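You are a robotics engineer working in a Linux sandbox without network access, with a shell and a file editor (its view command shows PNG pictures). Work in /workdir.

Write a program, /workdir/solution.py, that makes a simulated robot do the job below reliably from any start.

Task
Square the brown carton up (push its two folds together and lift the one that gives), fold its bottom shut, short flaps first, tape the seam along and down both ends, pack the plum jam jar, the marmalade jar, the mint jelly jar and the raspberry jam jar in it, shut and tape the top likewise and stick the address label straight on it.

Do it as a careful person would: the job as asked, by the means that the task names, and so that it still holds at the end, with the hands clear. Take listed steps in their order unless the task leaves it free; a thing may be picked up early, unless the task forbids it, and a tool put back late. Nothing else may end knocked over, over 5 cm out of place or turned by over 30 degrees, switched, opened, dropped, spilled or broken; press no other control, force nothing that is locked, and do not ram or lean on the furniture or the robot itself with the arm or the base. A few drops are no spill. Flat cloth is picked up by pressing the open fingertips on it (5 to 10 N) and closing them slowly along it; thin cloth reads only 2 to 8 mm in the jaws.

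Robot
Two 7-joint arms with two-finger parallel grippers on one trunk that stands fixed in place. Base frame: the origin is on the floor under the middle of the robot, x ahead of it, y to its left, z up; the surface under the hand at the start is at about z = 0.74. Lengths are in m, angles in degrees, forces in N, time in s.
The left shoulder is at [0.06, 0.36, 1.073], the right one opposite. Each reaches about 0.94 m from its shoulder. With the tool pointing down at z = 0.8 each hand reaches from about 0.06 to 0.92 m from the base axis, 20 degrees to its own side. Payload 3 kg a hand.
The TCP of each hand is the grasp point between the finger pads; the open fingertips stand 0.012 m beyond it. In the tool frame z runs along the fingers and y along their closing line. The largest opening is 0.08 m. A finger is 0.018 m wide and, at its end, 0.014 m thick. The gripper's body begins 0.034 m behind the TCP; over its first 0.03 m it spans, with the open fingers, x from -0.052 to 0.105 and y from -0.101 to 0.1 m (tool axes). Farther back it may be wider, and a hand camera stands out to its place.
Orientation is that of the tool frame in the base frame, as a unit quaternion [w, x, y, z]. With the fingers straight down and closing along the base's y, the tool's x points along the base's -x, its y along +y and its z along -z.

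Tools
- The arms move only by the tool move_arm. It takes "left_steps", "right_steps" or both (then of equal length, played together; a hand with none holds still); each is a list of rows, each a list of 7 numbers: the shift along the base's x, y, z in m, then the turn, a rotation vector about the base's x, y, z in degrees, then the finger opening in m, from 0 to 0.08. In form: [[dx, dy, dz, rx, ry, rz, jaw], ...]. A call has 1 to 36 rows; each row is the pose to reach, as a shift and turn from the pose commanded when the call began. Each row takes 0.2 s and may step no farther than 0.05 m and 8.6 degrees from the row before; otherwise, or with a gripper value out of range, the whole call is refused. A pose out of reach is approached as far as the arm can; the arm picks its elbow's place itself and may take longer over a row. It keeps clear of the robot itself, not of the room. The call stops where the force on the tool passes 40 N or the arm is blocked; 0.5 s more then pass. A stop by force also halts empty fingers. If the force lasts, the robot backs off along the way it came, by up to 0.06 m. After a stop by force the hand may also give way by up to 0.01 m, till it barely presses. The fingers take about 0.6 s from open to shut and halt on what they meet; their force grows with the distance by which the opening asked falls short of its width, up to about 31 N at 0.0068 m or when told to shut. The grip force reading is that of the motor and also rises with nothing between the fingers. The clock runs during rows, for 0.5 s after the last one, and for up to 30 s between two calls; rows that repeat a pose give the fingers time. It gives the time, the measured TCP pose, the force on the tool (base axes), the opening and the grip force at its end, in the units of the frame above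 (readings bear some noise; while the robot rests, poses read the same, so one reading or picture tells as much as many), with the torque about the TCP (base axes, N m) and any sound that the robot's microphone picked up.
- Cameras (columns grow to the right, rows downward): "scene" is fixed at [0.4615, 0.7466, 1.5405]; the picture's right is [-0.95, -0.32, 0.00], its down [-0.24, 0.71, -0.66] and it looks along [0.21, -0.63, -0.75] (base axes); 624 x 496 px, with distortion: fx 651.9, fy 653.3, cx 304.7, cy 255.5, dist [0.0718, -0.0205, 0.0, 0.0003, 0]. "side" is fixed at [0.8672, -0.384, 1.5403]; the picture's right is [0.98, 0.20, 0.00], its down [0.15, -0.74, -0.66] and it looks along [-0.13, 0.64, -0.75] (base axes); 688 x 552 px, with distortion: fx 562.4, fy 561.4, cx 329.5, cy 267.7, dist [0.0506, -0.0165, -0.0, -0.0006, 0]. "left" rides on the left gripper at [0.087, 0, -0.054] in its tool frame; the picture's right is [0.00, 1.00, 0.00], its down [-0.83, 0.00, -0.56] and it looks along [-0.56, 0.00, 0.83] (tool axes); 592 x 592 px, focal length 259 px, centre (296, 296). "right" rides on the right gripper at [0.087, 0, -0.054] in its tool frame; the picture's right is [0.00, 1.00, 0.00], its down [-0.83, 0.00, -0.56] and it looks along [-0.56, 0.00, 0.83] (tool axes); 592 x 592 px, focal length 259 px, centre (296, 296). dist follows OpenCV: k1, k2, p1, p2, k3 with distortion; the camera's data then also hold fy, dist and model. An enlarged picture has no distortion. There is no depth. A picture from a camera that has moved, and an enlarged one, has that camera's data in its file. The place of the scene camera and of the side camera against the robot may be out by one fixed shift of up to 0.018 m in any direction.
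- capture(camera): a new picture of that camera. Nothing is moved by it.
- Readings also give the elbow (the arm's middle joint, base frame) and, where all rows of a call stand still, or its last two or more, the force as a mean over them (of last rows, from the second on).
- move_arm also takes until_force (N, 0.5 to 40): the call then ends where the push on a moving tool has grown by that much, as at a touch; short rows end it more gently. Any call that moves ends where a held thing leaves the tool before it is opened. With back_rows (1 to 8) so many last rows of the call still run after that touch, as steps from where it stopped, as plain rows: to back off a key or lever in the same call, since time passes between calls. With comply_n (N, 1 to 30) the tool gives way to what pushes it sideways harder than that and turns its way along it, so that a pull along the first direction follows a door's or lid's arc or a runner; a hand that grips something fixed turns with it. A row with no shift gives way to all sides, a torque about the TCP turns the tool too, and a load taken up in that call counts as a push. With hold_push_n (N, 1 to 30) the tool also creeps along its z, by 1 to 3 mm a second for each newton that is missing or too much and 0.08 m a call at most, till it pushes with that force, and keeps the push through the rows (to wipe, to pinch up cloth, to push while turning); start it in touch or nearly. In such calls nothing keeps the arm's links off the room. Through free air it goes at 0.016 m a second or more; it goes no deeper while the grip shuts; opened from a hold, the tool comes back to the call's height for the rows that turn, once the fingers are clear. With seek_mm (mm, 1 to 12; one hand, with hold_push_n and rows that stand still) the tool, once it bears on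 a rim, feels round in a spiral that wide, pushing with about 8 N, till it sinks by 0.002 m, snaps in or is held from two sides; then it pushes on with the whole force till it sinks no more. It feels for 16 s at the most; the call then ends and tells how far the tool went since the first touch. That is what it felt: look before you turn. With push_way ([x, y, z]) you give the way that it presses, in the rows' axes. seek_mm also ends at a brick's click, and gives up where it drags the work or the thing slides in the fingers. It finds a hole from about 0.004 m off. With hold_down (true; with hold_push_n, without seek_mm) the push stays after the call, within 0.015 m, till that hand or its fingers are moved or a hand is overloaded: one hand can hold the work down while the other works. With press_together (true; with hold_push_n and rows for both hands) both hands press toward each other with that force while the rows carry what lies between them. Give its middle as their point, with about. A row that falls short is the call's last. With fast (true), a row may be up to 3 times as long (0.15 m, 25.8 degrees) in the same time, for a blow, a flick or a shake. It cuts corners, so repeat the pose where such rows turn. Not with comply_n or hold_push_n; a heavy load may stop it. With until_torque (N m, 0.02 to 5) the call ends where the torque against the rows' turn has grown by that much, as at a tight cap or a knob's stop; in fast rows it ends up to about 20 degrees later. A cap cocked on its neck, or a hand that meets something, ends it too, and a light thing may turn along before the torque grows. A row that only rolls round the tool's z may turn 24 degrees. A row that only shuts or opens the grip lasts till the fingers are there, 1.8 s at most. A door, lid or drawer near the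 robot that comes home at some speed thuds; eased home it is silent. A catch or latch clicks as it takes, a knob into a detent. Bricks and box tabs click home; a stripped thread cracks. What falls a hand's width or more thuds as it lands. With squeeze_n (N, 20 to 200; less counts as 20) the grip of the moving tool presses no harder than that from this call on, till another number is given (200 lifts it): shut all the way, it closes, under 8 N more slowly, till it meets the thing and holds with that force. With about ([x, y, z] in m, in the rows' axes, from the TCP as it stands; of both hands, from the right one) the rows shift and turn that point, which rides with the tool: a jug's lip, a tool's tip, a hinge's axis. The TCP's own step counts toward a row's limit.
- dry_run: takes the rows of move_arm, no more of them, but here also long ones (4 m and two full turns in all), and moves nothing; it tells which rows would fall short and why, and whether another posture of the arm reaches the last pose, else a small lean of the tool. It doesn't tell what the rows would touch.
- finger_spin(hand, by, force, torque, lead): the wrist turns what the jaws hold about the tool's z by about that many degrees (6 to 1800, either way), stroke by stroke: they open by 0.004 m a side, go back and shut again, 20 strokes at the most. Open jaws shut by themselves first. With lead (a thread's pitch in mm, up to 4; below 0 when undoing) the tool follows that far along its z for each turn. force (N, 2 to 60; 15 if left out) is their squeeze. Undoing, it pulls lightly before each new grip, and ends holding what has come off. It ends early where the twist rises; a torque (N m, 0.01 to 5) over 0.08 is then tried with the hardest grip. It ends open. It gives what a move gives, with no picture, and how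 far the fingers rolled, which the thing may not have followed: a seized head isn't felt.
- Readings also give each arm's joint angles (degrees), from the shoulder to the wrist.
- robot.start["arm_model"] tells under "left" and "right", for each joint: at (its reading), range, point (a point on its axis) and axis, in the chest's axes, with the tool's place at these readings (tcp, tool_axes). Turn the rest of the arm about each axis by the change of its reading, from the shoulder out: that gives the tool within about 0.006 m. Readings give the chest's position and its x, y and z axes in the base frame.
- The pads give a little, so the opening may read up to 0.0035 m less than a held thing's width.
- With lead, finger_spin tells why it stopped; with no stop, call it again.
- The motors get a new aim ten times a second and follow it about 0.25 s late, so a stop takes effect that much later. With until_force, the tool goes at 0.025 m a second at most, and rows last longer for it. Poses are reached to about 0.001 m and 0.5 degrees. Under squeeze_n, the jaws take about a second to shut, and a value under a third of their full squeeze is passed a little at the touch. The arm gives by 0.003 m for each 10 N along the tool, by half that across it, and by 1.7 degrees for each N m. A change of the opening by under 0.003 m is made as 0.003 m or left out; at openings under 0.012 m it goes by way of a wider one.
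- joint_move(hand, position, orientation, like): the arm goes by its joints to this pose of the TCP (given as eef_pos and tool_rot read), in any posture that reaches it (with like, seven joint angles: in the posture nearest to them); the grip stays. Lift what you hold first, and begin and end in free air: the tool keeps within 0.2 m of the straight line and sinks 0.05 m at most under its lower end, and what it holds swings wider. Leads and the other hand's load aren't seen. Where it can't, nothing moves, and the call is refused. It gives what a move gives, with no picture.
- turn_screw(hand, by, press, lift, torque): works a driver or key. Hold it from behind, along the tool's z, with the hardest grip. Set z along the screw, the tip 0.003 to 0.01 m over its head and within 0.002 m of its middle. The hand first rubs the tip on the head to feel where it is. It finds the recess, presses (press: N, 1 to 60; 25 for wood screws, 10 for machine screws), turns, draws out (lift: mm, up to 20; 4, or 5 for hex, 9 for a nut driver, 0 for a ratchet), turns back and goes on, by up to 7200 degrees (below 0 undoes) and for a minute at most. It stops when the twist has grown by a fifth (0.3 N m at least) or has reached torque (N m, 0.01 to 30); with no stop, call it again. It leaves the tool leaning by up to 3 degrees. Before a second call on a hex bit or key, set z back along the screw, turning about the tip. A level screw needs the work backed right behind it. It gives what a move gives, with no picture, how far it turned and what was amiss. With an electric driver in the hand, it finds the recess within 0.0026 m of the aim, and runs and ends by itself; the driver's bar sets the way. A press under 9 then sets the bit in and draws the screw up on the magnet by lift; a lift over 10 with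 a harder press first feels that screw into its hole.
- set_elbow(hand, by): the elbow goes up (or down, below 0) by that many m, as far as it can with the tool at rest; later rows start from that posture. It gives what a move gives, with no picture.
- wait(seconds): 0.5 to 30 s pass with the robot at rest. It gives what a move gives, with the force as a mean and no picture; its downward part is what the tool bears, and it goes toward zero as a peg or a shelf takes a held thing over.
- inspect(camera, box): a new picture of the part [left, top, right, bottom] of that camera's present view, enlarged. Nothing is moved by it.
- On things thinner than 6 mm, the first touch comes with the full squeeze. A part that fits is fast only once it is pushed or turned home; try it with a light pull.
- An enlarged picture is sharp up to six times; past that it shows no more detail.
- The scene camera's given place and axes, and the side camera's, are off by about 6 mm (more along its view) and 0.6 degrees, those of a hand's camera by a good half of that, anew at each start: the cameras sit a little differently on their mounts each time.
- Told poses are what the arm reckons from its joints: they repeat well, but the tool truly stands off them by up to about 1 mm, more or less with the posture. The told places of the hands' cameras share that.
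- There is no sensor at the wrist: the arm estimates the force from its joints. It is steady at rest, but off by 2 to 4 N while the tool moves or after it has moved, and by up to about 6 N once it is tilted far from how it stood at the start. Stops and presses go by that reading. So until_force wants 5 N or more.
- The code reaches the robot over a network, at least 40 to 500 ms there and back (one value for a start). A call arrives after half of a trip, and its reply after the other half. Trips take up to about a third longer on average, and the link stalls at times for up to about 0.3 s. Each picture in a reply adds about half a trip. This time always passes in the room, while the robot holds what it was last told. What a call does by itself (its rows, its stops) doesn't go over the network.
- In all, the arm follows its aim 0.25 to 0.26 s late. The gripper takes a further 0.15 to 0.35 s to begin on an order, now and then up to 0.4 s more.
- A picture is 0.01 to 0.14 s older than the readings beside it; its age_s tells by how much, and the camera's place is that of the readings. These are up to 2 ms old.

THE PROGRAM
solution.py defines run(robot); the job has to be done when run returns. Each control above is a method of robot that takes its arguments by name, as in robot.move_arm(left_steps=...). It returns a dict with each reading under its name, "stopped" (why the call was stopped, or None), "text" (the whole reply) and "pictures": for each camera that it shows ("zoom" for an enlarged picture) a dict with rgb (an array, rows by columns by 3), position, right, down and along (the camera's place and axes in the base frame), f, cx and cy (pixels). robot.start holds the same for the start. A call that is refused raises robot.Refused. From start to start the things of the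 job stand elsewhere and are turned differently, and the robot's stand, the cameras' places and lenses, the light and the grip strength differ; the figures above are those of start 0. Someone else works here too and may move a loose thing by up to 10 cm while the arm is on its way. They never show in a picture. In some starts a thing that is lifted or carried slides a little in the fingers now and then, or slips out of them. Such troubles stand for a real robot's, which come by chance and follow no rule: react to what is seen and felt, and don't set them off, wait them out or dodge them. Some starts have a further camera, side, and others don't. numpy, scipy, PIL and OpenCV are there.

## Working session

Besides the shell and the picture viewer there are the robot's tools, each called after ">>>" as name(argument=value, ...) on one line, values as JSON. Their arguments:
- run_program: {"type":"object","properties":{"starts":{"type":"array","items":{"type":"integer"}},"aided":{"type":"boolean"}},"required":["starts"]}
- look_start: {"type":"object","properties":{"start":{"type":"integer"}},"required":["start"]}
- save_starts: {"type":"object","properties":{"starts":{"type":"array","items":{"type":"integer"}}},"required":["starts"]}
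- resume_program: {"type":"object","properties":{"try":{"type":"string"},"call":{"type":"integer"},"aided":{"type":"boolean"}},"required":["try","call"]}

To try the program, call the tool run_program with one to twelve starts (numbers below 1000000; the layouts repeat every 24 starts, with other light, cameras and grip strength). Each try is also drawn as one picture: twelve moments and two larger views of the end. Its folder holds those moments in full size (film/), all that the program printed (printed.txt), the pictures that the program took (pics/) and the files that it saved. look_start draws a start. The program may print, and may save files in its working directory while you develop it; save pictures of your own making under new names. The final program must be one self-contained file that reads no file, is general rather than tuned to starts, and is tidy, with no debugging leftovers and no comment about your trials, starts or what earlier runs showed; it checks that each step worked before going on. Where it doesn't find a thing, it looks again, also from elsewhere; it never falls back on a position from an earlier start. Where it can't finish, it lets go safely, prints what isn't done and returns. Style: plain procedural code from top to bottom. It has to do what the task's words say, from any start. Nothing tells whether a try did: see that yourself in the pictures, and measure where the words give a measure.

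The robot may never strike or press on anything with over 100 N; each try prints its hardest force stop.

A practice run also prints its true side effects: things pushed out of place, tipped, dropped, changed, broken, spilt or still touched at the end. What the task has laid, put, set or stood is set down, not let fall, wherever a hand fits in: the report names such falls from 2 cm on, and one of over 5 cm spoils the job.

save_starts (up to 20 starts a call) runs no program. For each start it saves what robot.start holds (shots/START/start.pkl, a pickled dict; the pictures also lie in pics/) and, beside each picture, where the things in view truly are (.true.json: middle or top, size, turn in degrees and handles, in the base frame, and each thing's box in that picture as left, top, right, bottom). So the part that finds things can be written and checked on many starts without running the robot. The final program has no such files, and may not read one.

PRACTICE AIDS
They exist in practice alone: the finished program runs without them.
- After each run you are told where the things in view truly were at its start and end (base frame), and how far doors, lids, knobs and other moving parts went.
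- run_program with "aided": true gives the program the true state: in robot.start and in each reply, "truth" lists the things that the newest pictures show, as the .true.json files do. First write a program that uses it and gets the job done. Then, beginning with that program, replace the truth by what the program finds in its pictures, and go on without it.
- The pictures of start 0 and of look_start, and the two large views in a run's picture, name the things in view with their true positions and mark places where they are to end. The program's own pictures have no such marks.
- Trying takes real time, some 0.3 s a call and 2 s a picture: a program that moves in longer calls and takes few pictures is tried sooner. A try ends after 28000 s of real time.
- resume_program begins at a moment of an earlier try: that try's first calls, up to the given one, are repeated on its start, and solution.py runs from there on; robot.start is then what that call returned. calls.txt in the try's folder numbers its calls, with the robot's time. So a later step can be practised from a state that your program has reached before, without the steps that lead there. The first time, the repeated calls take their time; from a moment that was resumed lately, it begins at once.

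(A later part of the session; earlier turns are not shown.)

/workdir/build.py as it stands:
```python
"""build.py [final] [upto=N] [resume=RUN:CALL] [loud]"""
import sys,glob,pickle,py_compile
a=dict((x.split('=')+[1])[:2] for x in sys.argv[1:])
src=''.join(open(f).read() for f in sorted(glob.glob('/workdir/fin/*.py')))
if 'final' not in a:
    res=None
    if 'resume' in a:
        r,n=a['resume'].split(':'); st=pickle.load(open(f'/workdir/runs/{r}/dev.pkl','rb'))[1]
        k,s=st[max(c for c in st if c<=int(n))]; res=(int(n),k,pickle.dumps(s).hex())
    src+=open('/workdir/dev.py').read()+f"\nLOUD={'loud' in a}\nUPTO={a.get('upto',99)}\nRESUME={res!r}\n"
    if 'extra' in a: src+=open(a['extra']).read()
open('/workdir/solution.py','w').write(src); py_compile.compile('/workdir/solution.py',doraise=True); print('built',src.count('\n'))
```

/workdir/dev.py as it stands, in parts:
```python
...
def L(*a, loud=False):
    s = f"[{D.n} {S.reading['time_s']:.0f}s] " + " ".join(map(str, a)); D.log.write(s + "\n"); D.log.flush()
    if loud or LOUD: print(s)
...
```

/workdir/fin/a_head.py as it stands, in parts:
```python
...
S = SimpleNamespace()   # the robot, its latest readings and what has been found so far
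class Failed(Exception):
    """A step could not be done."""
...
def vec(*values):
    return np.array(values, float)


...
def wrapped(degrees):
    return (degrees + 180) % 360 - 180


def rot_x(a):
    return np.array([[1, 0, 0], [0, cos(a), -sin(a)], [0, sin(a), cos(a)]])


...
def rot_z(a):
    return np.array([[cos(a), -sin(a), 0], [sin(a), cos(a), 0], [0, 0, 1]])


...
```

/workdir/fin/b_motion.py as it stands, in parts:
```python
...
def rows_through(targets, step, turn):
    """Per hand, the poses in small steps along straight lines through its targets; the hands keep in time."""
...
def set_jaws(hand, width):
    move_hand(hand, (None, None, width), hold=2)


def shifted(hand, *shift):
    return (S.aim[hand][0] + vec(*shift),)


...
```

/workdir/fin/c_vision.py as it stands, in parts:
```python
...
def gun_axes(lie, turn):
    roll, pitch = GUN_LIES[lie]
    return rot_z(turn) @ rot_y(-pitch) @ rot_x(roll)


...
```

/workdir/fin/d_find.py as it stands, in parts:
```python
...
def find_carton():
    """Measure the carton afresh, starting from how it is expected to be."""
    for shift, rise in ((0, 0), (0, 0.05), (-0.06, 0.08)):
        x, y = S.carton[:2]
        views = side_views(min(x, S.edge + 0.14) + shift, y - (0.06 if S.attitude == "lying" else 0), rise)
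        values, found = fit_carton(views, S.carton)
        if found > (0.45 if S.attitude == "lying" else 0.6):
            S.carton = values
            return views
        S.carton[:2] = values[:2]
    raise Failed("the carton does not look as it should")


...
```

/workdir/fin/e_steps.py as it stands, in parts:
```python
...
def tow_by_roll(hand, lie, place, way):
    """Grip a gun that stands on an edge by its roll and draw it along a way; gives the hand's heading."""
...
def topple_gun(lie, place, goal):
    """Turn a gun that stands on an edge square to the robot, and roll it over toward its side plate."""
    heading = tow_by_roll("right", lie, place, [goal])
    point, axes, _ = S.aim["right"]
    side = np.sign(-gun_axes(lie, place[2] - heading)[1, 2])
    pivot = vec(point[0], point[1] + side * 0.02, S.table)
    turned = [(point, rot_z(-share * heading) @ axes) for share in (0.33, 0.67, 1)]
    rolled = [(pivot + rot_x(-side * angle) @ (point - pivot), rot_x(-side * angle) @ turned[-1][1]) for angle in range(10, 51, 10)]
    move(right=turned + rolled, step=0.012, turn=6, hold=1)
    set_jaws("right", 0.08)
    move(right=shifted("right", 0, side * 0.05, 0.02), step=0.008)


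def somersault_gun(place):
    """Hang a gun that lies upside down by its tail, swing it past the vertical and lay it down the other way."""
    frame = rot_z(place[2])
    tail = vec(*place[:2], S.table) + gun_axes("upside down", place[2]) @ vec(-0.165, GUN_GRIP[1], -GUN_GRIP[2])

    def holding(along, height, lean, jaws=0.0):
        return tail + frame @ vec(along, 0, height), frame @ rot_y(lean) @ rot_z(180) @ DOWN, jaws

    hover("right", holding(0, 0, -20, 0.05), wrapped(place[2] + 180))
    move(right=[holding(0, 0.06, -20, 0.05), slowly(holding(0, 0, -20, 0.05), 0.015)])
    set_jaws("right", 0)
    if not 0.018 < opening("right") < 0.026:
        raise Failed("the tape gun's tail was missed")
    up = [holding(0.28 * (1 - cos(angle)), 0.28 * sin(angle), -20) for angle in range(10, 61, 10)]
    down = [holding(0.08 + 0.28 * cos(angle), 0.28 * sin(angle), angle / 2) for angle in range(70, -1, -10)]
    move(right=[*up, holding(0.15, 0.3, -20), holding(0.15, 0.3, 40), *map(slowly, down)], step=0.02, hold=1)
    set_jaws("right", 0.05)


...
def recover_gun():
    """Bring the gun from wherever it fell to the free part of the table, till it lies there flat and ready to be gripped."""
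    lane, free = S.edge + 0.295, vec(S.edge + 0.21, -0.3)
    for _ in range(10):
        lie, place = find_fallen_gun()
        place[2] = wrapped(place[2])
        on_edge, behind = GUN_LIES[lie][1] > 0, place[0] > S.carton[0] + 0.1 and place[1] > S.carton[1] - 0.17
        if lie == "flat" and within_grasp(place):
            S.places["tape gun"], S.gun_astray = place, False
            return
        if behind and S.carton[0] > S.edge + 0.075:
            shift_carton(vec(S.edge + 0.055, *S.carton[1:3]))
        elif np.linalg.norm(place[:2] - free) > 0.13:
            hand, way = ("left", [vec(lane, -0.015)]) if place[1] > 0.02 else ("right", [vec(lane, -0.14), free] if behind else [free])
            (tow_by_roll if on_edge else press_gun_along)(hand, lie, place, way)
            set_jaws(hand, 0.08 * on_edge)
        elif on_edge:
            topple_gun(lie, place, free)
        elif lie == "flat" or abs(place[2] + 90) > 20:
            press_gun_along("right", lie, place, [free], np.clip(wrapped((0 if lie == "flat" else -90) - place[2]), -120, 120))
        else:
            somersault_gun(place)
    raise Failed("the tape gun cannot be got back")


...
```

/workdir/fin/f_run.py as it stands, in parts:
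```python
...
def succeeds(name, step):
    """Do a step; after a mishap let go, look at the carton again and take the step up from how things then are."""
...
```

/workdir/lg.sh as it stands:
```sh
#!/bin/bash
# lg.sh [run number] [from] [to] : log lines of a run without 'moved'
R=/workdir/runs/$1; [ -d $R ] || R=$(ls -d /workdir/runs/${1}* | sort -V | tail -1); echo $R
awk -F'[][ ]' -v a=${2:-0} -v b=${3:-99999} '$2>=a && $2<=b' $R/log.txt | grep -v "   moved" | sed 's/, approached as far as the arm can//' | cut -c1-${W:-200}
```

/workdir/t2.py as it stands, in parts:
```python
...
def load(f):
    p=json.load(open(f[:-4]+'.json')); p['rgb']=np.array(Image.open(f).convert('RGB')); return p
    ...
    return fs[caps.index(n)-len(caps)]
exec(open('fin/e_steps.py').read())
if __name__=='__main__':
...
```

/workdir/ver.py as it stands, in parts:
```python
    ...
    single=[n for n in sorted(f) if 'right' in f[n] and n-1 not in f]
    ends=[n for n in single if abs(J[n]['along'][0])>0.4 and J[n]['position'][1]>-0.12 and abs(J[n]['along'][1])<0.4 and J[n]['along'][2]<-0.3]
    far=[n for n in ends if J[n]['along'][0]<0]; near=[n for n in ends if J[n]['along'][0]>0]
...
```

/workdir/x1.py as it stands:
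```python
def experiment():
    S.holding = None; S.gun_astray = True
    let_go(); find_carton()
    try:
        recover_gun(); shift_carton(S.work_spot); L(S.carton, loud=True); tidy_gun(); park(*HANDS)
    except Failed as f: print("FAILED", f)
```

View /workdir/v/a.png

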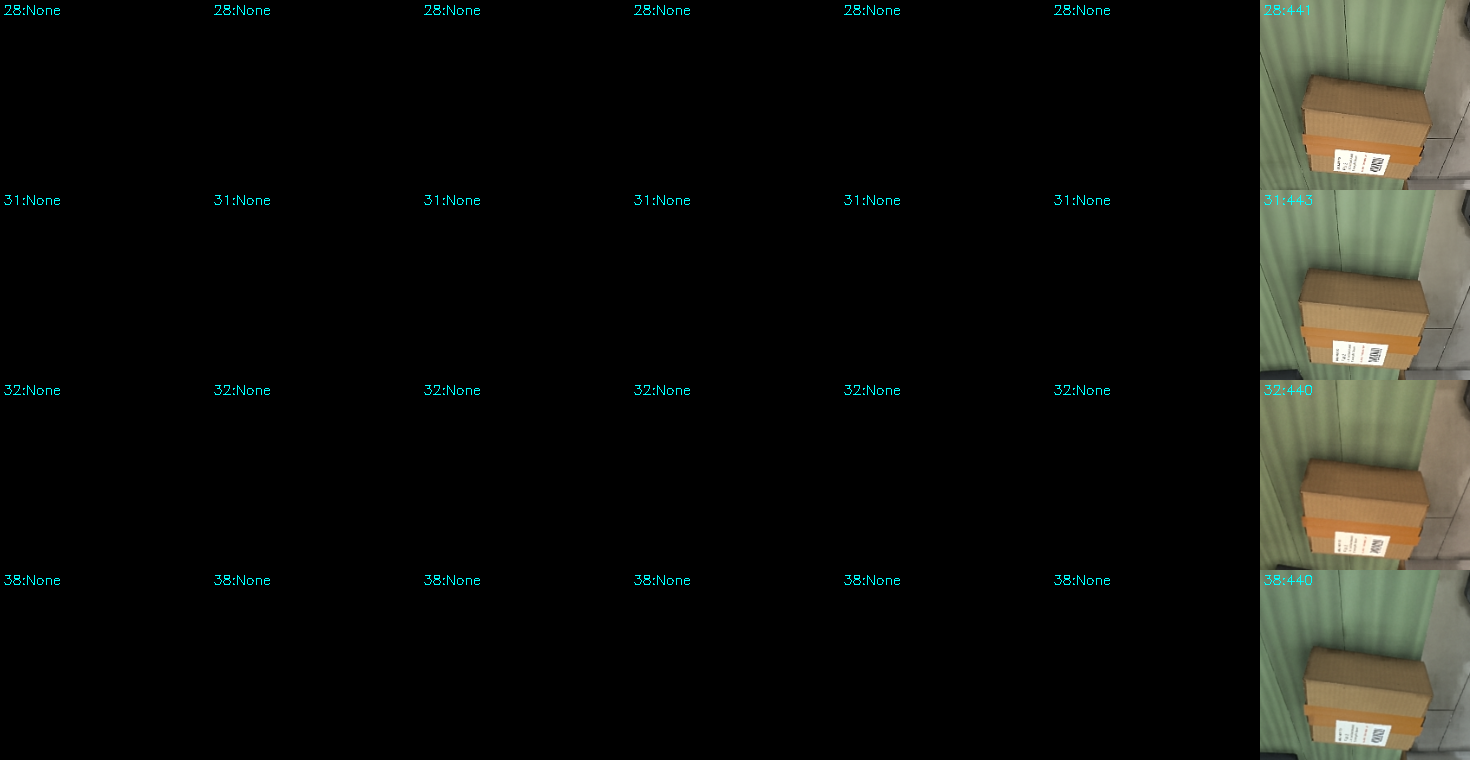

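```bash
cd /workdir; for n in 154 159 161 181 185 188 394 397; do echo $n $(python3 -c "
import json;j=json.load(open('runs/094_start28/pics/${n}_right.json'));print(j['position'],j['along'])"); done
```

```text
154 [0.7017, -0.3646, 0.9472] [0.6832, 0.1326, -0.7181]
159 [0.7599, 0.001, 1.0574] [0.1844, 0.598, -0.78]
161 [0.7809, -0.001, 1.2112] [0.0503, 0.6065, -0.7935]
181 [0.4153, 0.0437, 1.0198] [0.8113, -0.0272, -0.584]
185 [0.8494, 0.0012, 1.0764] [-0.2791, 0.0022, -0.9602]
188 [0.6973, -0.3638, 0.9475] [0.6809, 0.1307, -0.7205]
394 [0.4215, 0.0629, 0.9506] [0.804, -0.126, -0.5812]
397 [0.8477, -0.0375, 1.0081] [-0.276, 0.0375, -0.9604]
```

```bash
cd /workdir; sed -i "s/abs(J\[n\]\['along'\]\[0\])>0.4/abs(J[n]['along'][0])>0.2/" ver.py; python3 ver.py 094
```

```text
(no output)
```

View /workdir/v/a.png

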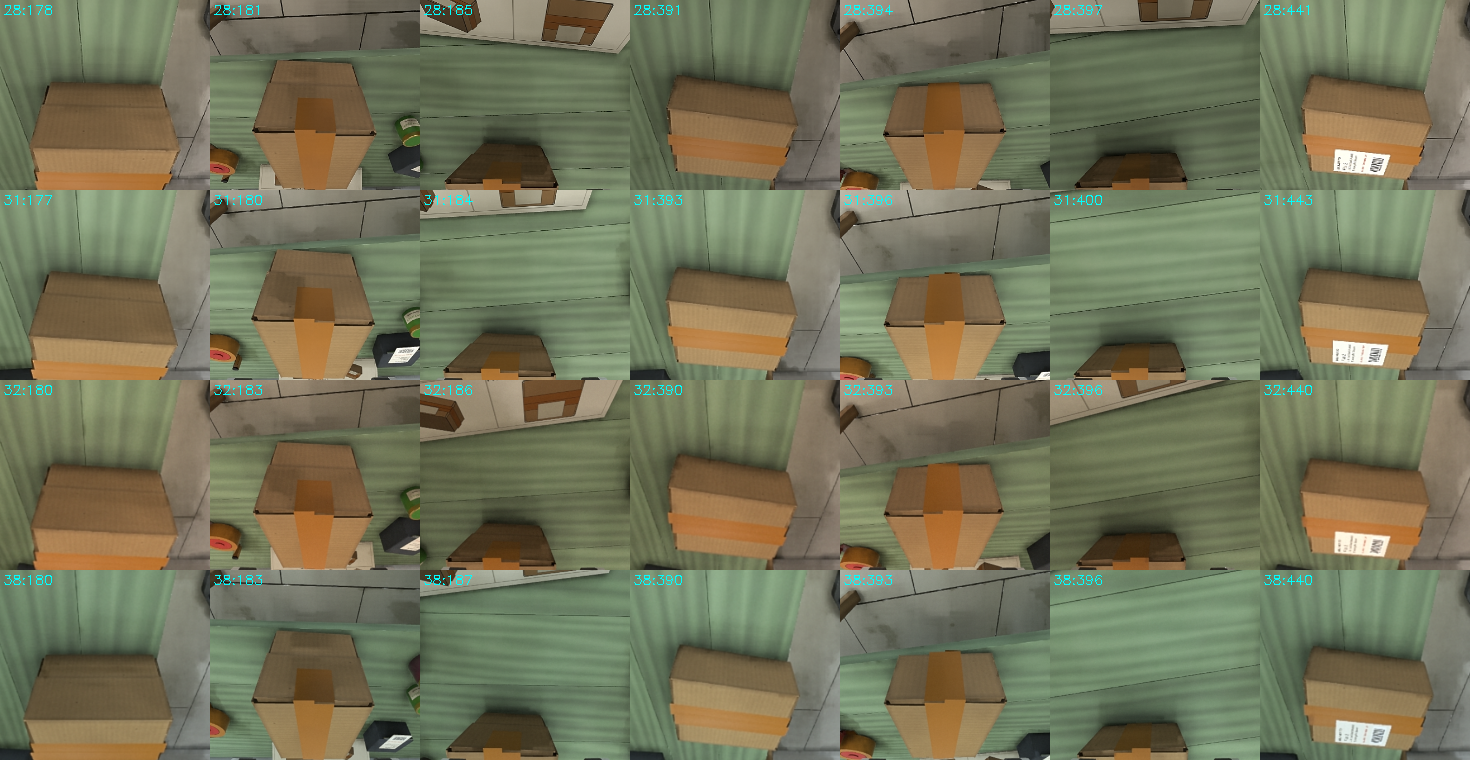

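```bash
cd /workdir; python3 build.py resume=086_start10:136 extra=x1.py
```

```text
built 1808
```

>>> resume_program(try="086_start10", call=136, aided=true)

```text
start 10: the program crashed; ended at 376 s after 16 calls; force stops 0; side effects: none; picture: runs/095_start10/film.png
truly, at the start (base frame, m): brown carton middle [0.659, 0.077, 0.742], turned -56.0 degrees; plum jam jar middle [0.609, 0.312, 0.773], turned -84.0 degrees; brown carton inside top [0.624, 0.054, 0.813], turned -56.0 degrees; marmalade jar middle [0.601, 0.403, 0.773], turned -83.0 degrees; mint jelly jar middle [0.688, 0.307, 0.773], turned -77.0 degrees; raspberry jam jar middle [0.713, 0.408, 0.773], turned -69.0 degrees; address label middle [0.824, 0.33, 0.815], turned -58.0 degrees; brown carton left bottom flap middle [0.576, 0.057, 0.748], turned to 0.0 degrees (shut 90.0, open 0.0); brown carton front bottom flap middle [0.59, 0.03, 0.742], turned to 0.0 degrees (shut 90.0, open 0.0); brown carton back bottom flap middle [0.669, -0.085, 0.751], turned to 0.0 degrees (shut 90.0, open 0.0); pressing block middle [0.28, 0.64, 0.758], turned 0.0 degrees; brown carton left wall middle [0.642, 0.102, 0.748], turned to 2.0 degrees (shut 90.0, open 0.0)
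truly, at the end (base frame, m): brown carton middle [0.23, 0.289, 0.002], turned 9.0 degrees; plum jam jar middle [0.609, 0.312, 0.773], turned -84.0 degrees; brown carton inside top [0.236, 0.248, 0.073], turned 9.0 degrees; marmalade jar middle [0.601, 0.403, 0.773], turned -83.0 degrees; mint jelly jar middle [0.688, 0.307, 0.773], turned -77.0 degrees; raspberry jam jar middle [0.713, 0.408, 0.773], turned -69.0 degrees; address label middle [0.824, 0.33, 0.815], turned -58.0 degrees
truly, parts that move: brown carton left bottom flap turns from 90 (shut) to 0 (open) degrees: 0 at the start, 0 to 90 on the way, 88.7 at the end; brown carton front bottom flap turns from 90 (shut) to 0 (open) degrees: 0 at the start, 0 to 90.3 on the way, 56.7 at the end; brown carton back bottom flap turns from 90 (shut) to 0 (open) degrees: 0 at the start, 0 to 90.3 on the way, 55.7 at the end; brown carton left wall turns from 90 (shut) to 0 (open) degrees: 2 at the start, 2 to 87.4 on the way, 87.4 at the end; brown carton right bottom flap turns from 90 (shut) to 0 (open) degrees: 90 at the start, 88.7 to 90 on the way, 88.7 at the end; brown carton right wall turns from 90 (shut) to 0 (open) degrees: 87.3 at the start, 87.3 to 87.4 on the way, 87.4 at the end; brown carton back wall turns from 90 (shut) to 0 (open) degrees: 92.7 at the start, 92.6 to 92.7 on the way, 92.6 at the end; brown carton right top flap turns from 90 (shut) to 0 (open) degrees: -0 at the start, -0 to -0 on the way, -0 at the end
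[152 375s] END
Traceback (most recent call last):
  File "solution.py", line 1791, in run
    try: experiment() if "experiment" in globals() else work(steps)
         ~~~~~~~~~~^^
  File "solution.py", line 1805, in experiment
    let_go(); find_carton()
              ~~~~~~~~~~~^^
  File "solution.py", line 676, in find_carton
    raise Failed("the carton does not look as it should")
<run_path>.Failed: the carton does not look as it should
```

```bash
cd /workdir; cut -c1-220 runs/095_start10/log.txt | head -24; echo; W=220 ./lg.sh 086_start10 128 142; echo; head -12 runs/092_start10/log.txt | cut -c1-200; ls runs/095_start10/film
```

```text
[137 347s] let_go:1651 l[0.588 0.056 0.927] F[-1  0  9] w0.0380 r[0.779 0.039 0.961] F[-2  2 -1] w0.0323
[138 350s]    moved red tape gun [0.801, 0.038, 0.894] -8.0 -> [0.794, 0.014, 0.893] 85.0 97
[138 350s] let_go:1653 l[0.589 0.057 0.96 ] F[ 0 -1  3] w0.0384 r[0.773 0.002 0.973] F[ 0  1 -1] w0.0323
[139 352s]    moved brown carton [0.643, 0.125, 0.859] 175.0 -> [0.314, 0.143, 0.384] 14.0 96
[139 352s]    moved red tape gun [0.794, 0.014, 0.893] 85.0 -> [0.879, -0.055, 0.79] 141.0 90
[139 352s] let_go:1654 l[0.587 0.057 1.092] F[ 1 -1  2] w0.0384 r[0.773 0.002 1.1  ] F[-2  1 -1] w0.0319
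[140 353s]    moved brown carton [0.314, 0.143, 0.384] 14.0 -> [0.23, 0.289, 0.002] 9.0 0
[140 353s] let_go:1654 l[0.588 0.202 1.092] F[1 0 3] w0.0384 r[ 0.648 -0.199  1.1  ] F[-2  2 -1] w0.0319 heard: thud
[141 356s] side_views:650 l[0.642 0.242 1.1  ] F[-1  0  2] w0.0384 q[  5   6   1 108  20  65 -92]
[142 361s] side_views:650 r[ 0.642 -0.139  1.1  ] F[-1  0 -1] w0.0319 q[  6   9  11 105  18  62 -81]
[143 365s] side_views:650 l[0.641 0.242 1.1  ] F[-2 -1  2] w0.0802 r[ 0.641 -0.138  1.1  ] F[-1  1 -1] w0.0802
[145 367s] FIT standing [ 0.57  -0.006] [-4. 87. 84. 84. 89. 94.] 0.02 T[0.23  0.289 0.002] y9.0 t0 in[0.236, 0.248, 0.073] 
[146 367s] side_views:649 l[0.641 0.242 1.1  ] F[-1 -1  3] w0.0802 r[ 0.64  -0.2    1.101] F[ 0  2 -1] w0.0802
[147 370s] side_views:650 l[0.57  0.184 1.15 ] F[-1  1  2] w0.0802 r[ 0.569 -0.196  1.151] F[ 0  1 -1] w0.0802
[149 371s] FIT standing [0.499 0.014] [ 76.  -2. 176. 178. 181. 179.] 0.09 T[0.23  0.289 0.002] y9.0 t0 in[0.236, 0.248, 0.073] 
[150 371s] side_views:650 l[0.439 0.204 1.18 ] F[ 0 -1  2] w0.0802 r[ 0.439 -0.175  1.18 ] F[0 1 0] w0.0802
[152 375s] FIT standing [ 0.394 -0.029] [-70. 170. 178. 174. 174. 178.] 0.03 T[0.23  0.289 0.002] y9.0 t0 in[0.236, 0.248, 0.073] 
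[152 375s] END

/workdir/runs/086_start10
[128 320s] lay_tape:1103 r[ 0.459 -0.46   1.101] F[-1  2  0] w0.0794
[129 324s] lay_tape:1104 l[0.587 0.086 1.052] F[2 0 3] w0.0798 q[121  19 -92 135  13  14  17]
[130 328s] lay_tape:1105 l[0.588 0.057 1.012] F[2 2 2] w0.0498
[131 330s] lay_tape:1106 l[0.588 0.056 0.923] F[ 0 -1 17] w0.0289
[132 333s] look_at_gun:983 r[ 0.739 -0.323  0.91 ] F[-2  1 -1] w0.0494
[133 336s] GUN [  0.815  -0.314 -12.58 ] [33.   9.9] -13.0
[134 336s] grip_gun:995 r[ 0.74  -0.325  0.771] F[-1  1  1] w0.0494
[135 340s] grip_gun:996 r[ 0.739 -0.325  0.77 ] F[0 1 2] w0.0220 g26
[136 342s] tape_far_end:1064 r[0.779 0.038 0.961] F[-2  0  0] w0.0000 g18 stopped in row 23 (right hand): the held thing left the tool; the commanded pose is now the measured one
[137 348s] let_go:1409 l[0.588 0.056 0.927] F[0 0 9] w0.0391 r[0.779 0.038 0.961] F[-2  0  0] w0.0300
[138 350s] let_go:1411 l[0.589 0.057 0.965] F[ 0 -1  3] w0.0395 r[0.773 0.001 0.974] F[-1  1  0] w0.0300
[139 352s] let_go:1412 l[0.588 0.057 1.098] F[-1  0  2] w0.0395 r[0.773 0.    1.1  ] F[-2  1  0] w0.0300
[140 354s] let_go:1412 l[0.589 0.201 1.098] F[ 0 -1  3] w0.0395 r[ 0.648 -0.2    1.101] F[-2  2 -1] w0.0300
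[141 356s] side_views:602 l[0.641 0.241 1.1  ] F[ 0 -1  2] w0.0395 q[  0   6   7 108  19  65 -91]
[142 361s] side_views:602 r[ 0.641 -0.138  1.101] F[-2  1 -1] w0.0300 q[  6   9  11 105  18  62 -81]

[137 348s] let_go:1637 l[0.588 0.056 0.927] F[0 0 9] w0.0391 r[0.779 0.038 0.961] F[-2  0  0] w0.0300
[138 350s] let_go:1639 l[0.589 0.056 0.965] F[ 0 -1  3] w0.0395 r[0.773 0.001 0.974] F[-1  1 -1] w0.0300
[139 352s] let_go:1640 l[0.588 0.056 1.098] F[-1  0  2] w0.0395 r[0.774 0.001 1.1  ] F[-2  1  0] w0.0300
[140 354s] let_go:1640 l[0.589 0.201 1.099] F[0 0 4] w0.0395 r[ 0.648 -0.2    1.1  ] F[-2  2  0] w0.0300
[141 357s] side_views:650 l[0.641 0.243 1.1  ] F[-1  0  3] w0.0395 q[  4   6   2 108  20  65 -92]
[142 362s] side_views:650 r[ 0.642 -0.138  1.099] F[-1  1  0] w0.0300 q[  6   9  11 105  18  62 -81]
[143 366s] side_views:650 l[0.641 0.241 1.1  ] F[-2  0  2] w0.0794 r[ 0.64  -0.138  1.102] F[0 2 0] w0.0802
[145 368s] FIT standing [0.641 0.052] [-5. 87. 83. 78. 54. 54.] 0.92 T[0.651 0.123 0.859] y175.0 t90 in[0.645, 0.052, 0.901] bbf=53 btf=1 bw=93 fbf=53 ftf=1 lbf=89 ltf=1 lw=87 rbf=89 rw=87
[146 368s] side_views:649 l[0.641 0.241 1.1  ] F[-2  1  2] w0.0794 r[ 0.64  -0.2    1.101] F[-1  1 -1] w0.0802
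[147 371s] side_views:650 l[0.748 0.21  1.099] F[-1  1  0] w0.0794 r[ 0.748 -0.17   1.101] F[ 0  2 -1] w0.0802
[150 373s] side_views:649 l[0.647 0.21  1.101] F[1 2 1] w0.0794 r[ 0.647 -0.2    1.102] F[-1  0 -1] w0.0802
[151 375s] side_views:650 l[ 0.648 -0.08   1.101] F[-2  0  1] w0.0794 r[ 0.647 -0.459  1.101] F[0 0 0] w0.0802
00_342s.png
01_342s.png
02_342s.png
03_361s.png
04_361s.png
05_361s.png
06_361s.png
07_361s.png
08_361s.png
09_376s.png
10_376s.png
11_376s.png
```

View /workdir/runs/095_start10/film.png

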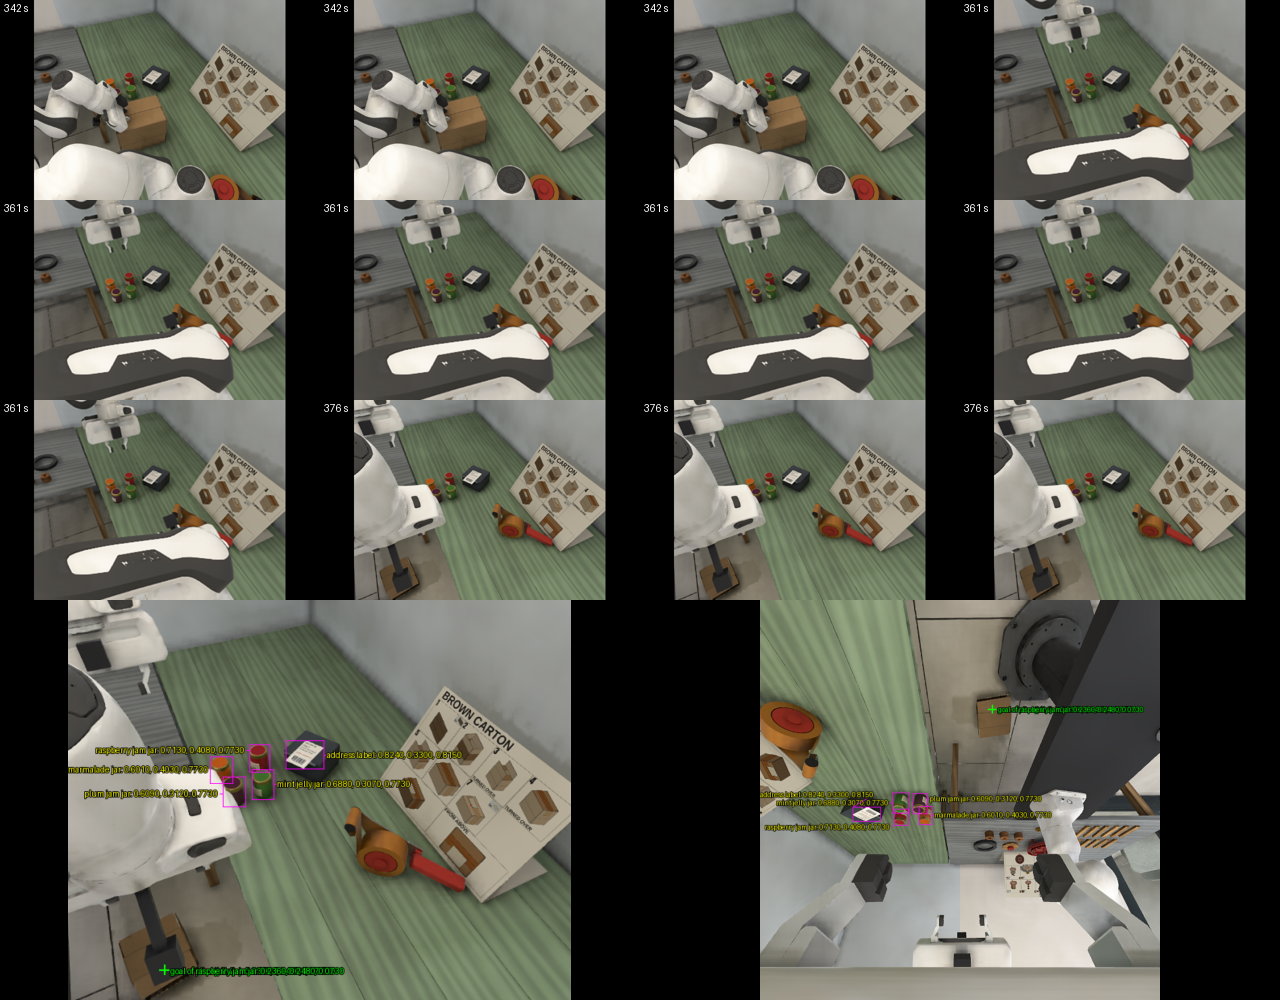

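```bash
cd /workdir; python3 - <<'E'
p='fin/d_find.py'; s=open(p).read()
s=s.replace("""        S.carton[:2] = values[:2]
    raise Failed("the carton does not look as it should")""","""        if found > 0.25:
            S.carton[:2] = values[:2]
    raise Failed("the carton does not look as it should")""")
open(p,'w').write(s)
E
cat > x1.py <<'E'
DROPS = [0.8, 0.45]
_move = move
def move(left=None, right=None, **k):
    if DROPS and sys._getframe(1).f_code.co_name == "tape_far_end":
        rows = rows_through({"right": right}, 0.045, 8)["right"]; n = int(DROPS.pop(0) * len(rows))
        _move(right=rows[:n]); _move(right=(None, None, 0.08), hold=2); _move(right=(None, None, 0.0), hold=2)
        S.holding = None; raise Failed(f"staged drop at row {n} of {len(rows)}")
    return _move(left, right, **k)
def experiment():
    L(succeeds("taping the bottom", tape_seam), loud=True)
E
W=120 ./lg.sh 086_start10 122 128; python3 build.py resume=086_start10:126 extra=x1.py
```

```text
/workdir/runs/086_start10
[122 311s] side_views:601 l[0.646 0.103 1.091] F[-2  0  2] w0.0597 r[ 0.637 -0.007  1.091] F[-1  1  0] w0.0597
[123 312s] side_views:601 l[0.646 0.2   1.101] F[-2  1  0] w0.0597 r[ 0.637 -0.201  1.101] F[0 2 0] w0.0597
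[124 315s] side_views:602 l[0.641 0.238 1.1  ] F[-1  0  1] w0.0798 r[ 0.641 -0.142  1.101] F[-1  2  0] w0.0794
[126 317s] FIT standing [0.641 0.052] [-5. 87. 74. 84. 54. 54.] 0.92 T[0.651 0.123 0.859] y175.0 t90 in[0.644, 0.052, 0.
[126 317s] ===== taping the bottom
[127 317s] lay_tape:1103 r[ 0.641 -0.2    1.101] F[-1  3  0] w0.0794
[128 320s] lay_tape:1103 r[ 0.459 -0.46   1.101] F[-1  2  0] w0.0794
built 1813
```

>>> resume_program(try="086_start10", call=126, aided=true)

```text
start 10: the program ran to its end; ended at 720 s after 165 calls; force stops 0; side effects: none; picture: runs/096_start10/film.png
truly, at the start (base frame, m): brown carton middle [0.659, 0.077, 0.742], turned -56.0 degrees; plum jam jar middle [0.609, 0.312, 0.773], turned -84.0 degrees; brown carton inside top [0.624, 0.054, 0.813], turned -56.0 degrees; marmalade jar middle [0.601, 0.403, 0.773], turned -83.0 degrees; mint jelly jar middle [0.688, 0.307, 0.773], turned -77.0 degrees; raspberry jam jar middle [0.713, 0.408, 0.773], turned -69.0 degrees; address label middle [0.824, 0.33, 0.815], turned -58.0 degrees; brown carton left bottom flap middle [0.576, 0.057, 0.748], turned to 0.0 degrees (shut 90.0, open 0.0); brown carton front bottom flap middle [0.59, 0.03, 0.742], turned to 0.0 degrees (shut 90.0, open 0.0); brown carton back bottom flap middle [0.669, -0.085, 0.751], turned to 0.0 degrees (shut 90.0, open 0.0); pressing block middle [0.28, 0.64, 0.758], turned 0.0 degrees; brown carton left wall middle [0.642, 0.102, 0.748], turned to 2.0 degrees (shut 90.0, open 0.0)
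truly, at the end (base frame, m): brown carton middle [0.646, 0.135, 0.859], turned 179.0 degrees; plum jam jar middle [0.609, 0.312, 0.773], turned -84.0 degrees; brown carton inside top [0.645, 0.064, 0.901], turned 179.0 degrees; marmalade jar middle [0.601, 0.403, 0.773], turned -83.0 degrees; mint jelly jar middle [0.688, 0.307, 0.773], turned -77.0 degrees; raspberry jam jar middle [0.713, 0.408, 0.773], turned -69.0 degrees; address label middle [0.824, 0.33, 0.815], turned -58.0 degrees; red tape gun middle [0.784, -0.316, 0.769], turned -12.0 degrees; drying rod middle [0.8, -0.557, 0.756], turned -90.0 degrees; drying rod middle [0.8, -0.599, 0.756], turned -90.0 degrees; brown carton back wall middle [0.637, -0.008, 0.859], turned to 92.8 degrees (shut 90.0, open 0.0); rod rest middle [0.8, -0.62, 0.746], turned -90.0 degrees; drying rod middle [0.8, -0.641, 0.756], turned -90.0 degrees; brown carton back top flap middle [0.637, -0.007, 0.775], turned to 1.2 degrees (shut 90.0, open 0.0); brown carton back bottom flap middle [0.637, 0.028, 0.907], turned to 90.3 degrees (shut 90.0, open 0.0); brown carton left wall middle [0.743, 0.061, 0.859], turned to 87.2 degrees (shut 90.0, open 0.0)
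truly, parts that move: brown carton left bottom flap turns from 90 (shut) to 0 (open) degrees: 0 at the start, 0 to 111.5 on the way, 90 at the end; brown carton front bottom flap turns from 90 (shut) to 0 (open) degrees: 0 at the start, -89.2 to 90.4 on the way, 90.3 at the end; brown carton back bottom flap turns from 90 (shut) to 0 (open) degrees: 0 at the start, -88.6 to 90.4 on the way, 90.3 at the end; brown carton left wall turns from 90 (shut) to 0 (open) degrees: 2 at the start, 2 to 133.5 on the way, 87.2 at the end; brown carton left top flap turns from 90 (shut) to 0 (open) degrees: 0 at the start, 0 to 0 on the way, 0 at the end; brown carton front top flap turns from 90 (shut) to 0 (open) degrees: 0 at the start, -0.9 to 4.1 on the way, 0.8 at the end; brown carton back wall turns from 90 (shut) to 0 (open) degrees: 178 at the start, 46.5 to 178 on the way, 92.8 at the end; brown carton back top flap turns from 90 (shut) to 0 (open) degrees: 0 at the start, -0.9 to 1.9 on the way, 1.2 at the end
Trouble while taping the bottom: staged drop at row 18 of 23.
[155 383s] FALLEN ('on its back', array([  0.64,  -0.13, 182.  ])) ([0.675, -0.127, 0.789], -176.0, 90)
[171 422s] FALLEN ('on its back', array([  0.748,  -0.298, 182.   ])) ([0.783, -0.295, 0.789], -177.0, 90)
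[178] topple_gun:1284 right hand out of reach: row 13 (row 13: the arm is stretched; short by 0.009 m and 5.0 degrees)
[180] topple_gun:1286 right hand out of reach: row 2 (row 2: the arm is stretched; short by 0.008 m and 0.0 degrees)
Trouble while taping the bottom: the right hand cannot reach its pose.
[182] let_go:1654 right hand out of reach: row 1 (row 1: the arm is stretched; short by 0.011 m and 0.0 degrees)
[195 470s] FALLEN ('flat', array([   0.754,   -0.202, -190.96 ])) ([0.791, -0.199, 0.769], 169.0, 0)
[211 513s] FALLEN ('flat', array([ 0.742, -0.304, 80.   ])) ([0.745, -0.34, 0.769], 80.0, 0)
[227 556s] FALLEN ('flat', array([ 0.746, -0.29 , 26.96 ])) ([0.719, -0.316, 0.769], 28.0, 0)
Trouble while taping the bottom: staged drop at row 11 of 26.
[254 616s] FALLEN ('flat', array([  0.704,  -0.25 , -14.   ])) ([0.665, -0.25, 0.769], -14.0, 0)
[291 719s] True
[291 719s] END
```

```bash
cd /workdir; grep -H "left the tool" runs/*/log.txt | sed -E 's/runs\///; s/\/log.txt//; s/F\[[^]]*\]//g; s/; the commanded.*//; s/the held thing left the tool//' | cut -c1-170; echo; grep -l "left the tool" runs/*/printed.txt | tr '\n' ' '; W=200 ./lg.sh 096 172 182
```

```text
060_start17:[130 301s] lay_tape:1038 r[0.478 0.066 1.086]  w0.0000 stopped in row 12 (right hand): 
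062_start17:[121 277s] lay_tape:1027 r[ 0.678 -0.292  1.047]  w0.0000 heard: thud stopped in row 4 (right hand): 
063_start17:[161 332s] experiment:1414 l[0.699 0.321 0.855]  w0.0495 r[ 0.704 -0.313  0.82 ]  w0.0000 stopped in row 4 (right hand): 
063_start17:[183 363s] experiment:1414 l[0.7   0.405 0.854]  w0.0493 r[ 0.694 -0.324  0.818]  w0.0000 stopped in row 4 (right hand): 
063_start17:[227 428s] experiment:1414 l[0.615 0.405 0.856]  w0.0007 r[ 0.693 -0.323  0.819]  w0.0220 stopped in row 4 (left hand): 
063_start17:[242 448s] experiment:1414 r[ 0.694 -0.323  0.917]  w0.0000 heard: thud stopped in row 4 (right hand): 
067_start2:[249 513s] pick_jar:1158 l[0.69  0.279 0.929]  w0.0000 stopped in row 3 (left hand): 
068_start0:[167 370s] experiment:1422 r[ 0.759 -0.325  0.815]  w0.0000 stopped in row 4 (right hand): 
069_start0:[130 294s] experiment:1421 r[ 0.753 -0.323  0.903]  w0.0000 stopped in row 4 (right hand): 
070_start0:[134 300s] experiment:1426 r[ 0.754 -0.323  0.804]  w0.0000 stopped in row 5 (right hand): 
074_start0:[129 297s] tape_far_end:1065 r[ 0.651 -0.229  0.964]  w0.0000 g24 stopped in row 17 (right hand): 
074_start6:[315 793s] tape_far_end:1065 r[ 0.687 -0.253  0.92 ]  w0.0000 g24 stopped in row 9 (right hand): 
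086_start1:[134 319s] tape_far_end:1064 r[ 0.703 -0.27   0.853]  w0.0000 g15 stopped in row 5 (right hand): 
086_start1:[152 360s] tape_far_end:1064 r[ 0.693 -0.262  0.886]  w0.0000 g15 stopped in row 7 (right hand): 
086_start10:[136 342s] tape_far_end:1064 r[0.779 0.038 0.961]  w0.0000 g18 stopped in row 23 (right hand): 
086_start11:[322 724s] tape_far_end:1064 r[ 0.742 -0.282  0.932]  w0.0000 g17 stopped in row 11 (right hand): 
086_start13:[214 473s] lower_jar_in:1285 l[0.592 0.283 0.946]  w0.0000 g30 stopped in row 6 (left hand): 
089_start10:[136 342s] experiment:1560 r[ 0.772 -0.037  0.961]  w0.0000 g19 stopped in row 35 (right hand): 

runs/025_start17/printed.txt runs/060_start17/printed.txt runs/062_start17/printed.txt runs/063_start17/printed.txt runs/067_start2/printed.txt runs/068_start0/printed.txt runs/069_start0/printed.txt runs/070_start0/printed.txt runs/074_start0/printed.txt runs/074_start6/printed.txt runs/086_start1/printed.txt runs/086_start10/printed.txt runs/086_start11/printed.txt runs/086_start13/printed.txt runs/089_start10/printed.txt /workdir/runs/096_start10
[172 422s] hover:1232 l[0.648 0.201 1.101] F[-1 -1  2] w0.0802
[173 428s] hover:1232 l[0.458 0.461 1.101] F[-1  0  0] w0.0802
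[174 432s] hover:1234 r[ 0.747 -0.293  1.04 ] F[-1  2  0] w0.0802
[175 435s] tow_by_roll:1268 r[ 0.748 -0.294  0.834] F[0 2 1] w0.0802
[176 438s] tow_by_roll:1269 r[ 0.747 -0.294  0.834] F[-1  2  1] w0.0540 g25
[177 441s] tow_by_roll:1272 r[ 0.748 -0.295  0.834] F[0 3 0] w0.0540 g25
[178 442s] topple_gun:1284 r[ 0.747 -0.222  0.821] F[-2  1 -5] w0.0540 g24 right hand out of reach: row 13 (row 13: the arm is stretched; short by 0.009 m and 5.0 degrees) the right forearm leant on s
[179 446s] topple_gun:1285 r[ 0.747 -0.223  0.821] F[ 0  2 -1] w0.0802 the right forearm leant on something, up to 6 N
[180 448s] topple_gun:1286 r[ 0.746 -0.216  0.824] F[ 0  2 -1] w0.0802 right hand out of reach: row 2 (row 2: the arm is stretched; short by 0.008 m and 0.0 degrees) the right forearm leant on somethi
[181 449s] let_go:1652 l[0.458 0.461 1.101] F[0 0 1] w0.0802 r[ 0.746 -0.216  0.824] F[ 0  1 -1] w0.0802 the right forearm leant on something, up to 4 N
[182 451s] let_go:1654 l[0.458 0.461 1.115] F[0 1 1] w0.0802 r[ 0.745 -0.215  0.824] F[-2  0 -3] w0.0802 right hand out of reach: row 1 (row 1: the arm is stretched; short by 0.011 m and 0.0 degrees) 
```

```bash
cd /workdir; python3 - <<'E'
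p='fin/e_steps.py'; s=open(p).read()
old=s[s.index("    heading = tow_by_roll(\"right\", lie, place, [goal])"):s.index("def somersault_gun")]
new='''    heading = tow_by_roll("right", lie, place, [goal])
    point, axes, _ = S.aim["right"]
    side = np.sign(-gun_axes(lie, place[2] - heading)[1, 2])
    way = [(point, rot_z(-share * heading) @ axes) for share in (0.33, 0.67, 1)]
    point = point - (side > 0) * vec(0.02, 0.09, 0)     # room for the forearm beside the carton
    pivot = vec(point[0], point[1] + side * 0.02, S.table)
    way += [(pivot + rot_x(-side * angle) @ (point - pivot), rot_x(-side * angle) @ way[2][1]) for angle in range(0, 51, 10)]
    move(right=way, step=0.012, turn=6, hold=1, exact=False)
    set_jaws("right", 0.08)
    move(right=shifted("right", 0, side * 0.05, 0.02), step=0.008, exact=False)


'''
s=s.replace(old,new)
s=s.replace("""np.clip(wrapped((0 if lie == "flat" else -90) - place[2]), -120, 120))""","""np.clip(1.3 * wrapped((0 if lie == "flat" else -90) - place[2]), -130, 130))""")
open(p,'w').write(s)
E
sed -i 's/^DROPS = .*/DROPS = [1.0, 0.92]/' x1.py; python3 build.py resume=086_start10:126 extra=x1.py
```

```text
built 1814
```

>>> resume_program(try="086_start10", call=126, aided=true)

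```text
start 10: the program ran to its end; ended at 452 s after 74 calls; force stops 0; side effects: none; picture: runs/097_start10/film.png
truly, at the start (base frame, m): brown carton middle [0.659, 0.077, 0.742], turned -56.0 degrees; plum jam jar middle [0.609, 0.312, 0.773], turned -84.0 degrees; brown carton inside top [0.624, 0.054, 0.813], turned -56.0 degrees; marmalade jar middle [0.601, 0.403, 0.773], turned -83.0 degrees; mint jelly jar middle [0.688, 0.307, 0.773], turned -77.0 degrees; raspberry jam jar middle [0.713, 0.408, 0.773], turned -69.0 degrees; address label middle [0.824, 0.33, 0.815], turned -58.0 degrees; brown carton left bottom flap middle [0.576, 0.057, 0.748], turned to 0.0 degrees (shut 90.0, open 0.0); brown carton front bottom flap middle [0.59, 0.03, 0.742], turned to 0.0 degrees (shut 90.0, open 0.0); brown carton back bottom flap middle [0.669, -0.085, 0.751], turned to 0.0 degrees (shut 90.0, open 0.0); pressing block middle [0.28, 0.64, 0.758], turned 0.0 degrees; brown carton left wall middle [0.642, 0.102, 0.748], turned to 2.0 degrees (shut 90.0, open 0.0)
truly, at the end (base frame, m): brown carton middle [0.366, -0.025, 0.145], turned 49.0 degrees; plum jam jar middle [0.609, 0.312, 0.773], turned -84.0 degrees; brown carton inside top [0.335, 0.002, 0.074], turned 49.0 degrees; marmalade jar middle [0.601, 0.403, 0.773], turned -83.0 degrees; mint jelly jar middle [0.688, 0.307, 0.773], turned -77.0 degrees; raspberry jam jar middle [0.713, 0.408, 0.773], turned -69.0 degrees; address label middle [0.824, 0.33, 0.815], turned -58.0 degrees
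truly, parts that move: brown carton left bottom flap turns from 90 (shut) to 0 (open) degrees: 0 at the start, 0 to 90 on the way, 88.6 at the end; brown carton front bottom flap turns from 90 (shut) to 0 (open) degrees: 0 at the start, 0 to 90.3 on the way, 52.2 at the end; brown carton back bottom flap turns from 90 (shut) to 0 (open) degrees: 0 at the start, 0 to 90.3 on the way, 52.9 at the end; brown carton left wall turns from 90 (shut) to 0 (open) degrees: 2 at the start, 2 to 87.3 on the way, 87.3 at the end; brown carton back wall turns from 90 (shut) to 0 (open) degrees: 92.7 at the start, 92.6 to 92.7 on the way, 92.6 at the end; brown carton right bottom flap turns from 90 (shut) to 0 (open) degrees: 88.6 at the start, 88.6 to 90 on the way, 88.6 at the end; brown carton right wall turns from 90 (shut) to 0 (open) degrees: 87.3 at the start, 87.3 to 87.4 on the way, 87.4 at the end; brown carton front top flap turns from 90 (shut) to 0 (open) degrees: 0.1 at the start, 0.1 to 0.8 on the way, 0.8 at the end
Trouble while taping the bottom: staged drop at row 23 of 23.
[141] let_go:1656 stopped in row 2 (right hand): the held thing left the tool; the commanded pose is now the measured one
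Trouble while taping the bottom: stopped in row 2 (right hand): the held thing left the tool; the commanded pose is now the measured one.
Trouble while taping the bottom: the carton does not look as it should.
Trouble while taping the bottom: the carton does not look as it should.
Trouble while taping the bottom: the carton does not look as it should.
Trouble while taping the bottom: the carton does not look as it should.
[200 450s] False
[200 450s] END
```

```bash
cd /workdir; sed -n 9,26p runs/097_start10/log.txt | cut -c1-230; ls runs/097_start10/film
```

```text
[134 336s] grip_gun:1041 r[ 0.74  -0.324  0.77 ] F[-1  0  0] w0.0494
[135 340s] grip_gun:1042 r[ 0.74  -0.325  0.77 ] F[-2 -1  2] w0.0220 g26
[136 342s]    moved red tape gun [0.782, -0.317, 0.769] -13.0 -> [0.802, 0.039, 0.925] 2.0 91
[136 342s] tape_far_end:1112 r[0.778 0.039 0.96 ] F[-2  0 -5] w0.0220 g25
[137 347s]    moved red tape gun [0.802, 0.039, 0.925] 2.0 -> [0.816, 0.04, 0.888] 171.0 90
[137 347s] tape_far_end:1112 r[0.779 0.04  0.961] F[0 1 0] w0.0802
[138 349s]    moved red tape gun [0.816, 0.04, 0.888] 171.0 -> [0.799, 0.043, 0.895] -6.0 90
[138 349s] tape_far_end:1112 r[0.779 0.039 0.962] F[-2  1  3] w0.0243 g25
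[139 351s] let_go:1653 l[0.588 0.057 0.927] F[ 0 -1  8] w0.0380 r[0.779 0.039 0.961] F[-1  1 -1] w0.0346
[140 354s]    moved brown carton [0.651, 0.123, 0.859] 175.0 -> [0.572, 0.135, 0.859] 175.0 90
[140 354s]    moved red tape gun [0.803, 0.043, 0.894] -14.0 -> [0.766, 0.027, 0.871] 160.0 92
[140 354s] let_go:1655 l[0.587 0.057 0.967] F[1 0 2] w0.0384 r[0.775 0.001 0.973] F[-2  2  0] w0.0350
[141 357s]    moved brown carton [0.572, 0.135, 0.859] 175.0 -> [0.389, 0.143, 0.7] 127.0 103
[141 357s]    moved red tape gun [0.766, 0.027, 0.871] 160.0 -> [0.845, 0.014, 0.791] 168.0 90
[141 357s] let_go:1656 l[0.588 0.057 1.038] F[1 1 3] w0.0384 r[0.774 0.002 1.042] F[-1  1  0] w0.0334 stopped in row 2 (right hand): the held thing left the tool; the commanded pose is now the measured one
[142 358s]    moved brown carton [0.389, 0.143, 0.7] 127.0 -> [0.366, -0.025, 0.145] 49.0 180
[142 358s] let_go:1653 l[0.588 0.057 1.038] F[1 1 3] w0.0483 r[0.775 0.002 1.042] F[-2  1 -1] w0.0433 heard: thud
[143 360s] let_go:1655 l[0.588 0.057 1.078] F[ 0 -1  3] w0.0483 r[ 0.77  -0.036  1.053] F[-2  1  0] w0.0433
00_318s.png
01_336s.png
02_336s.png
03_354s.png
04_374s.png
05_374s.png
06_395s.png
07_395s.png
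08_416s.png
09_439s.png
10_439s.png
11_452s.png
```

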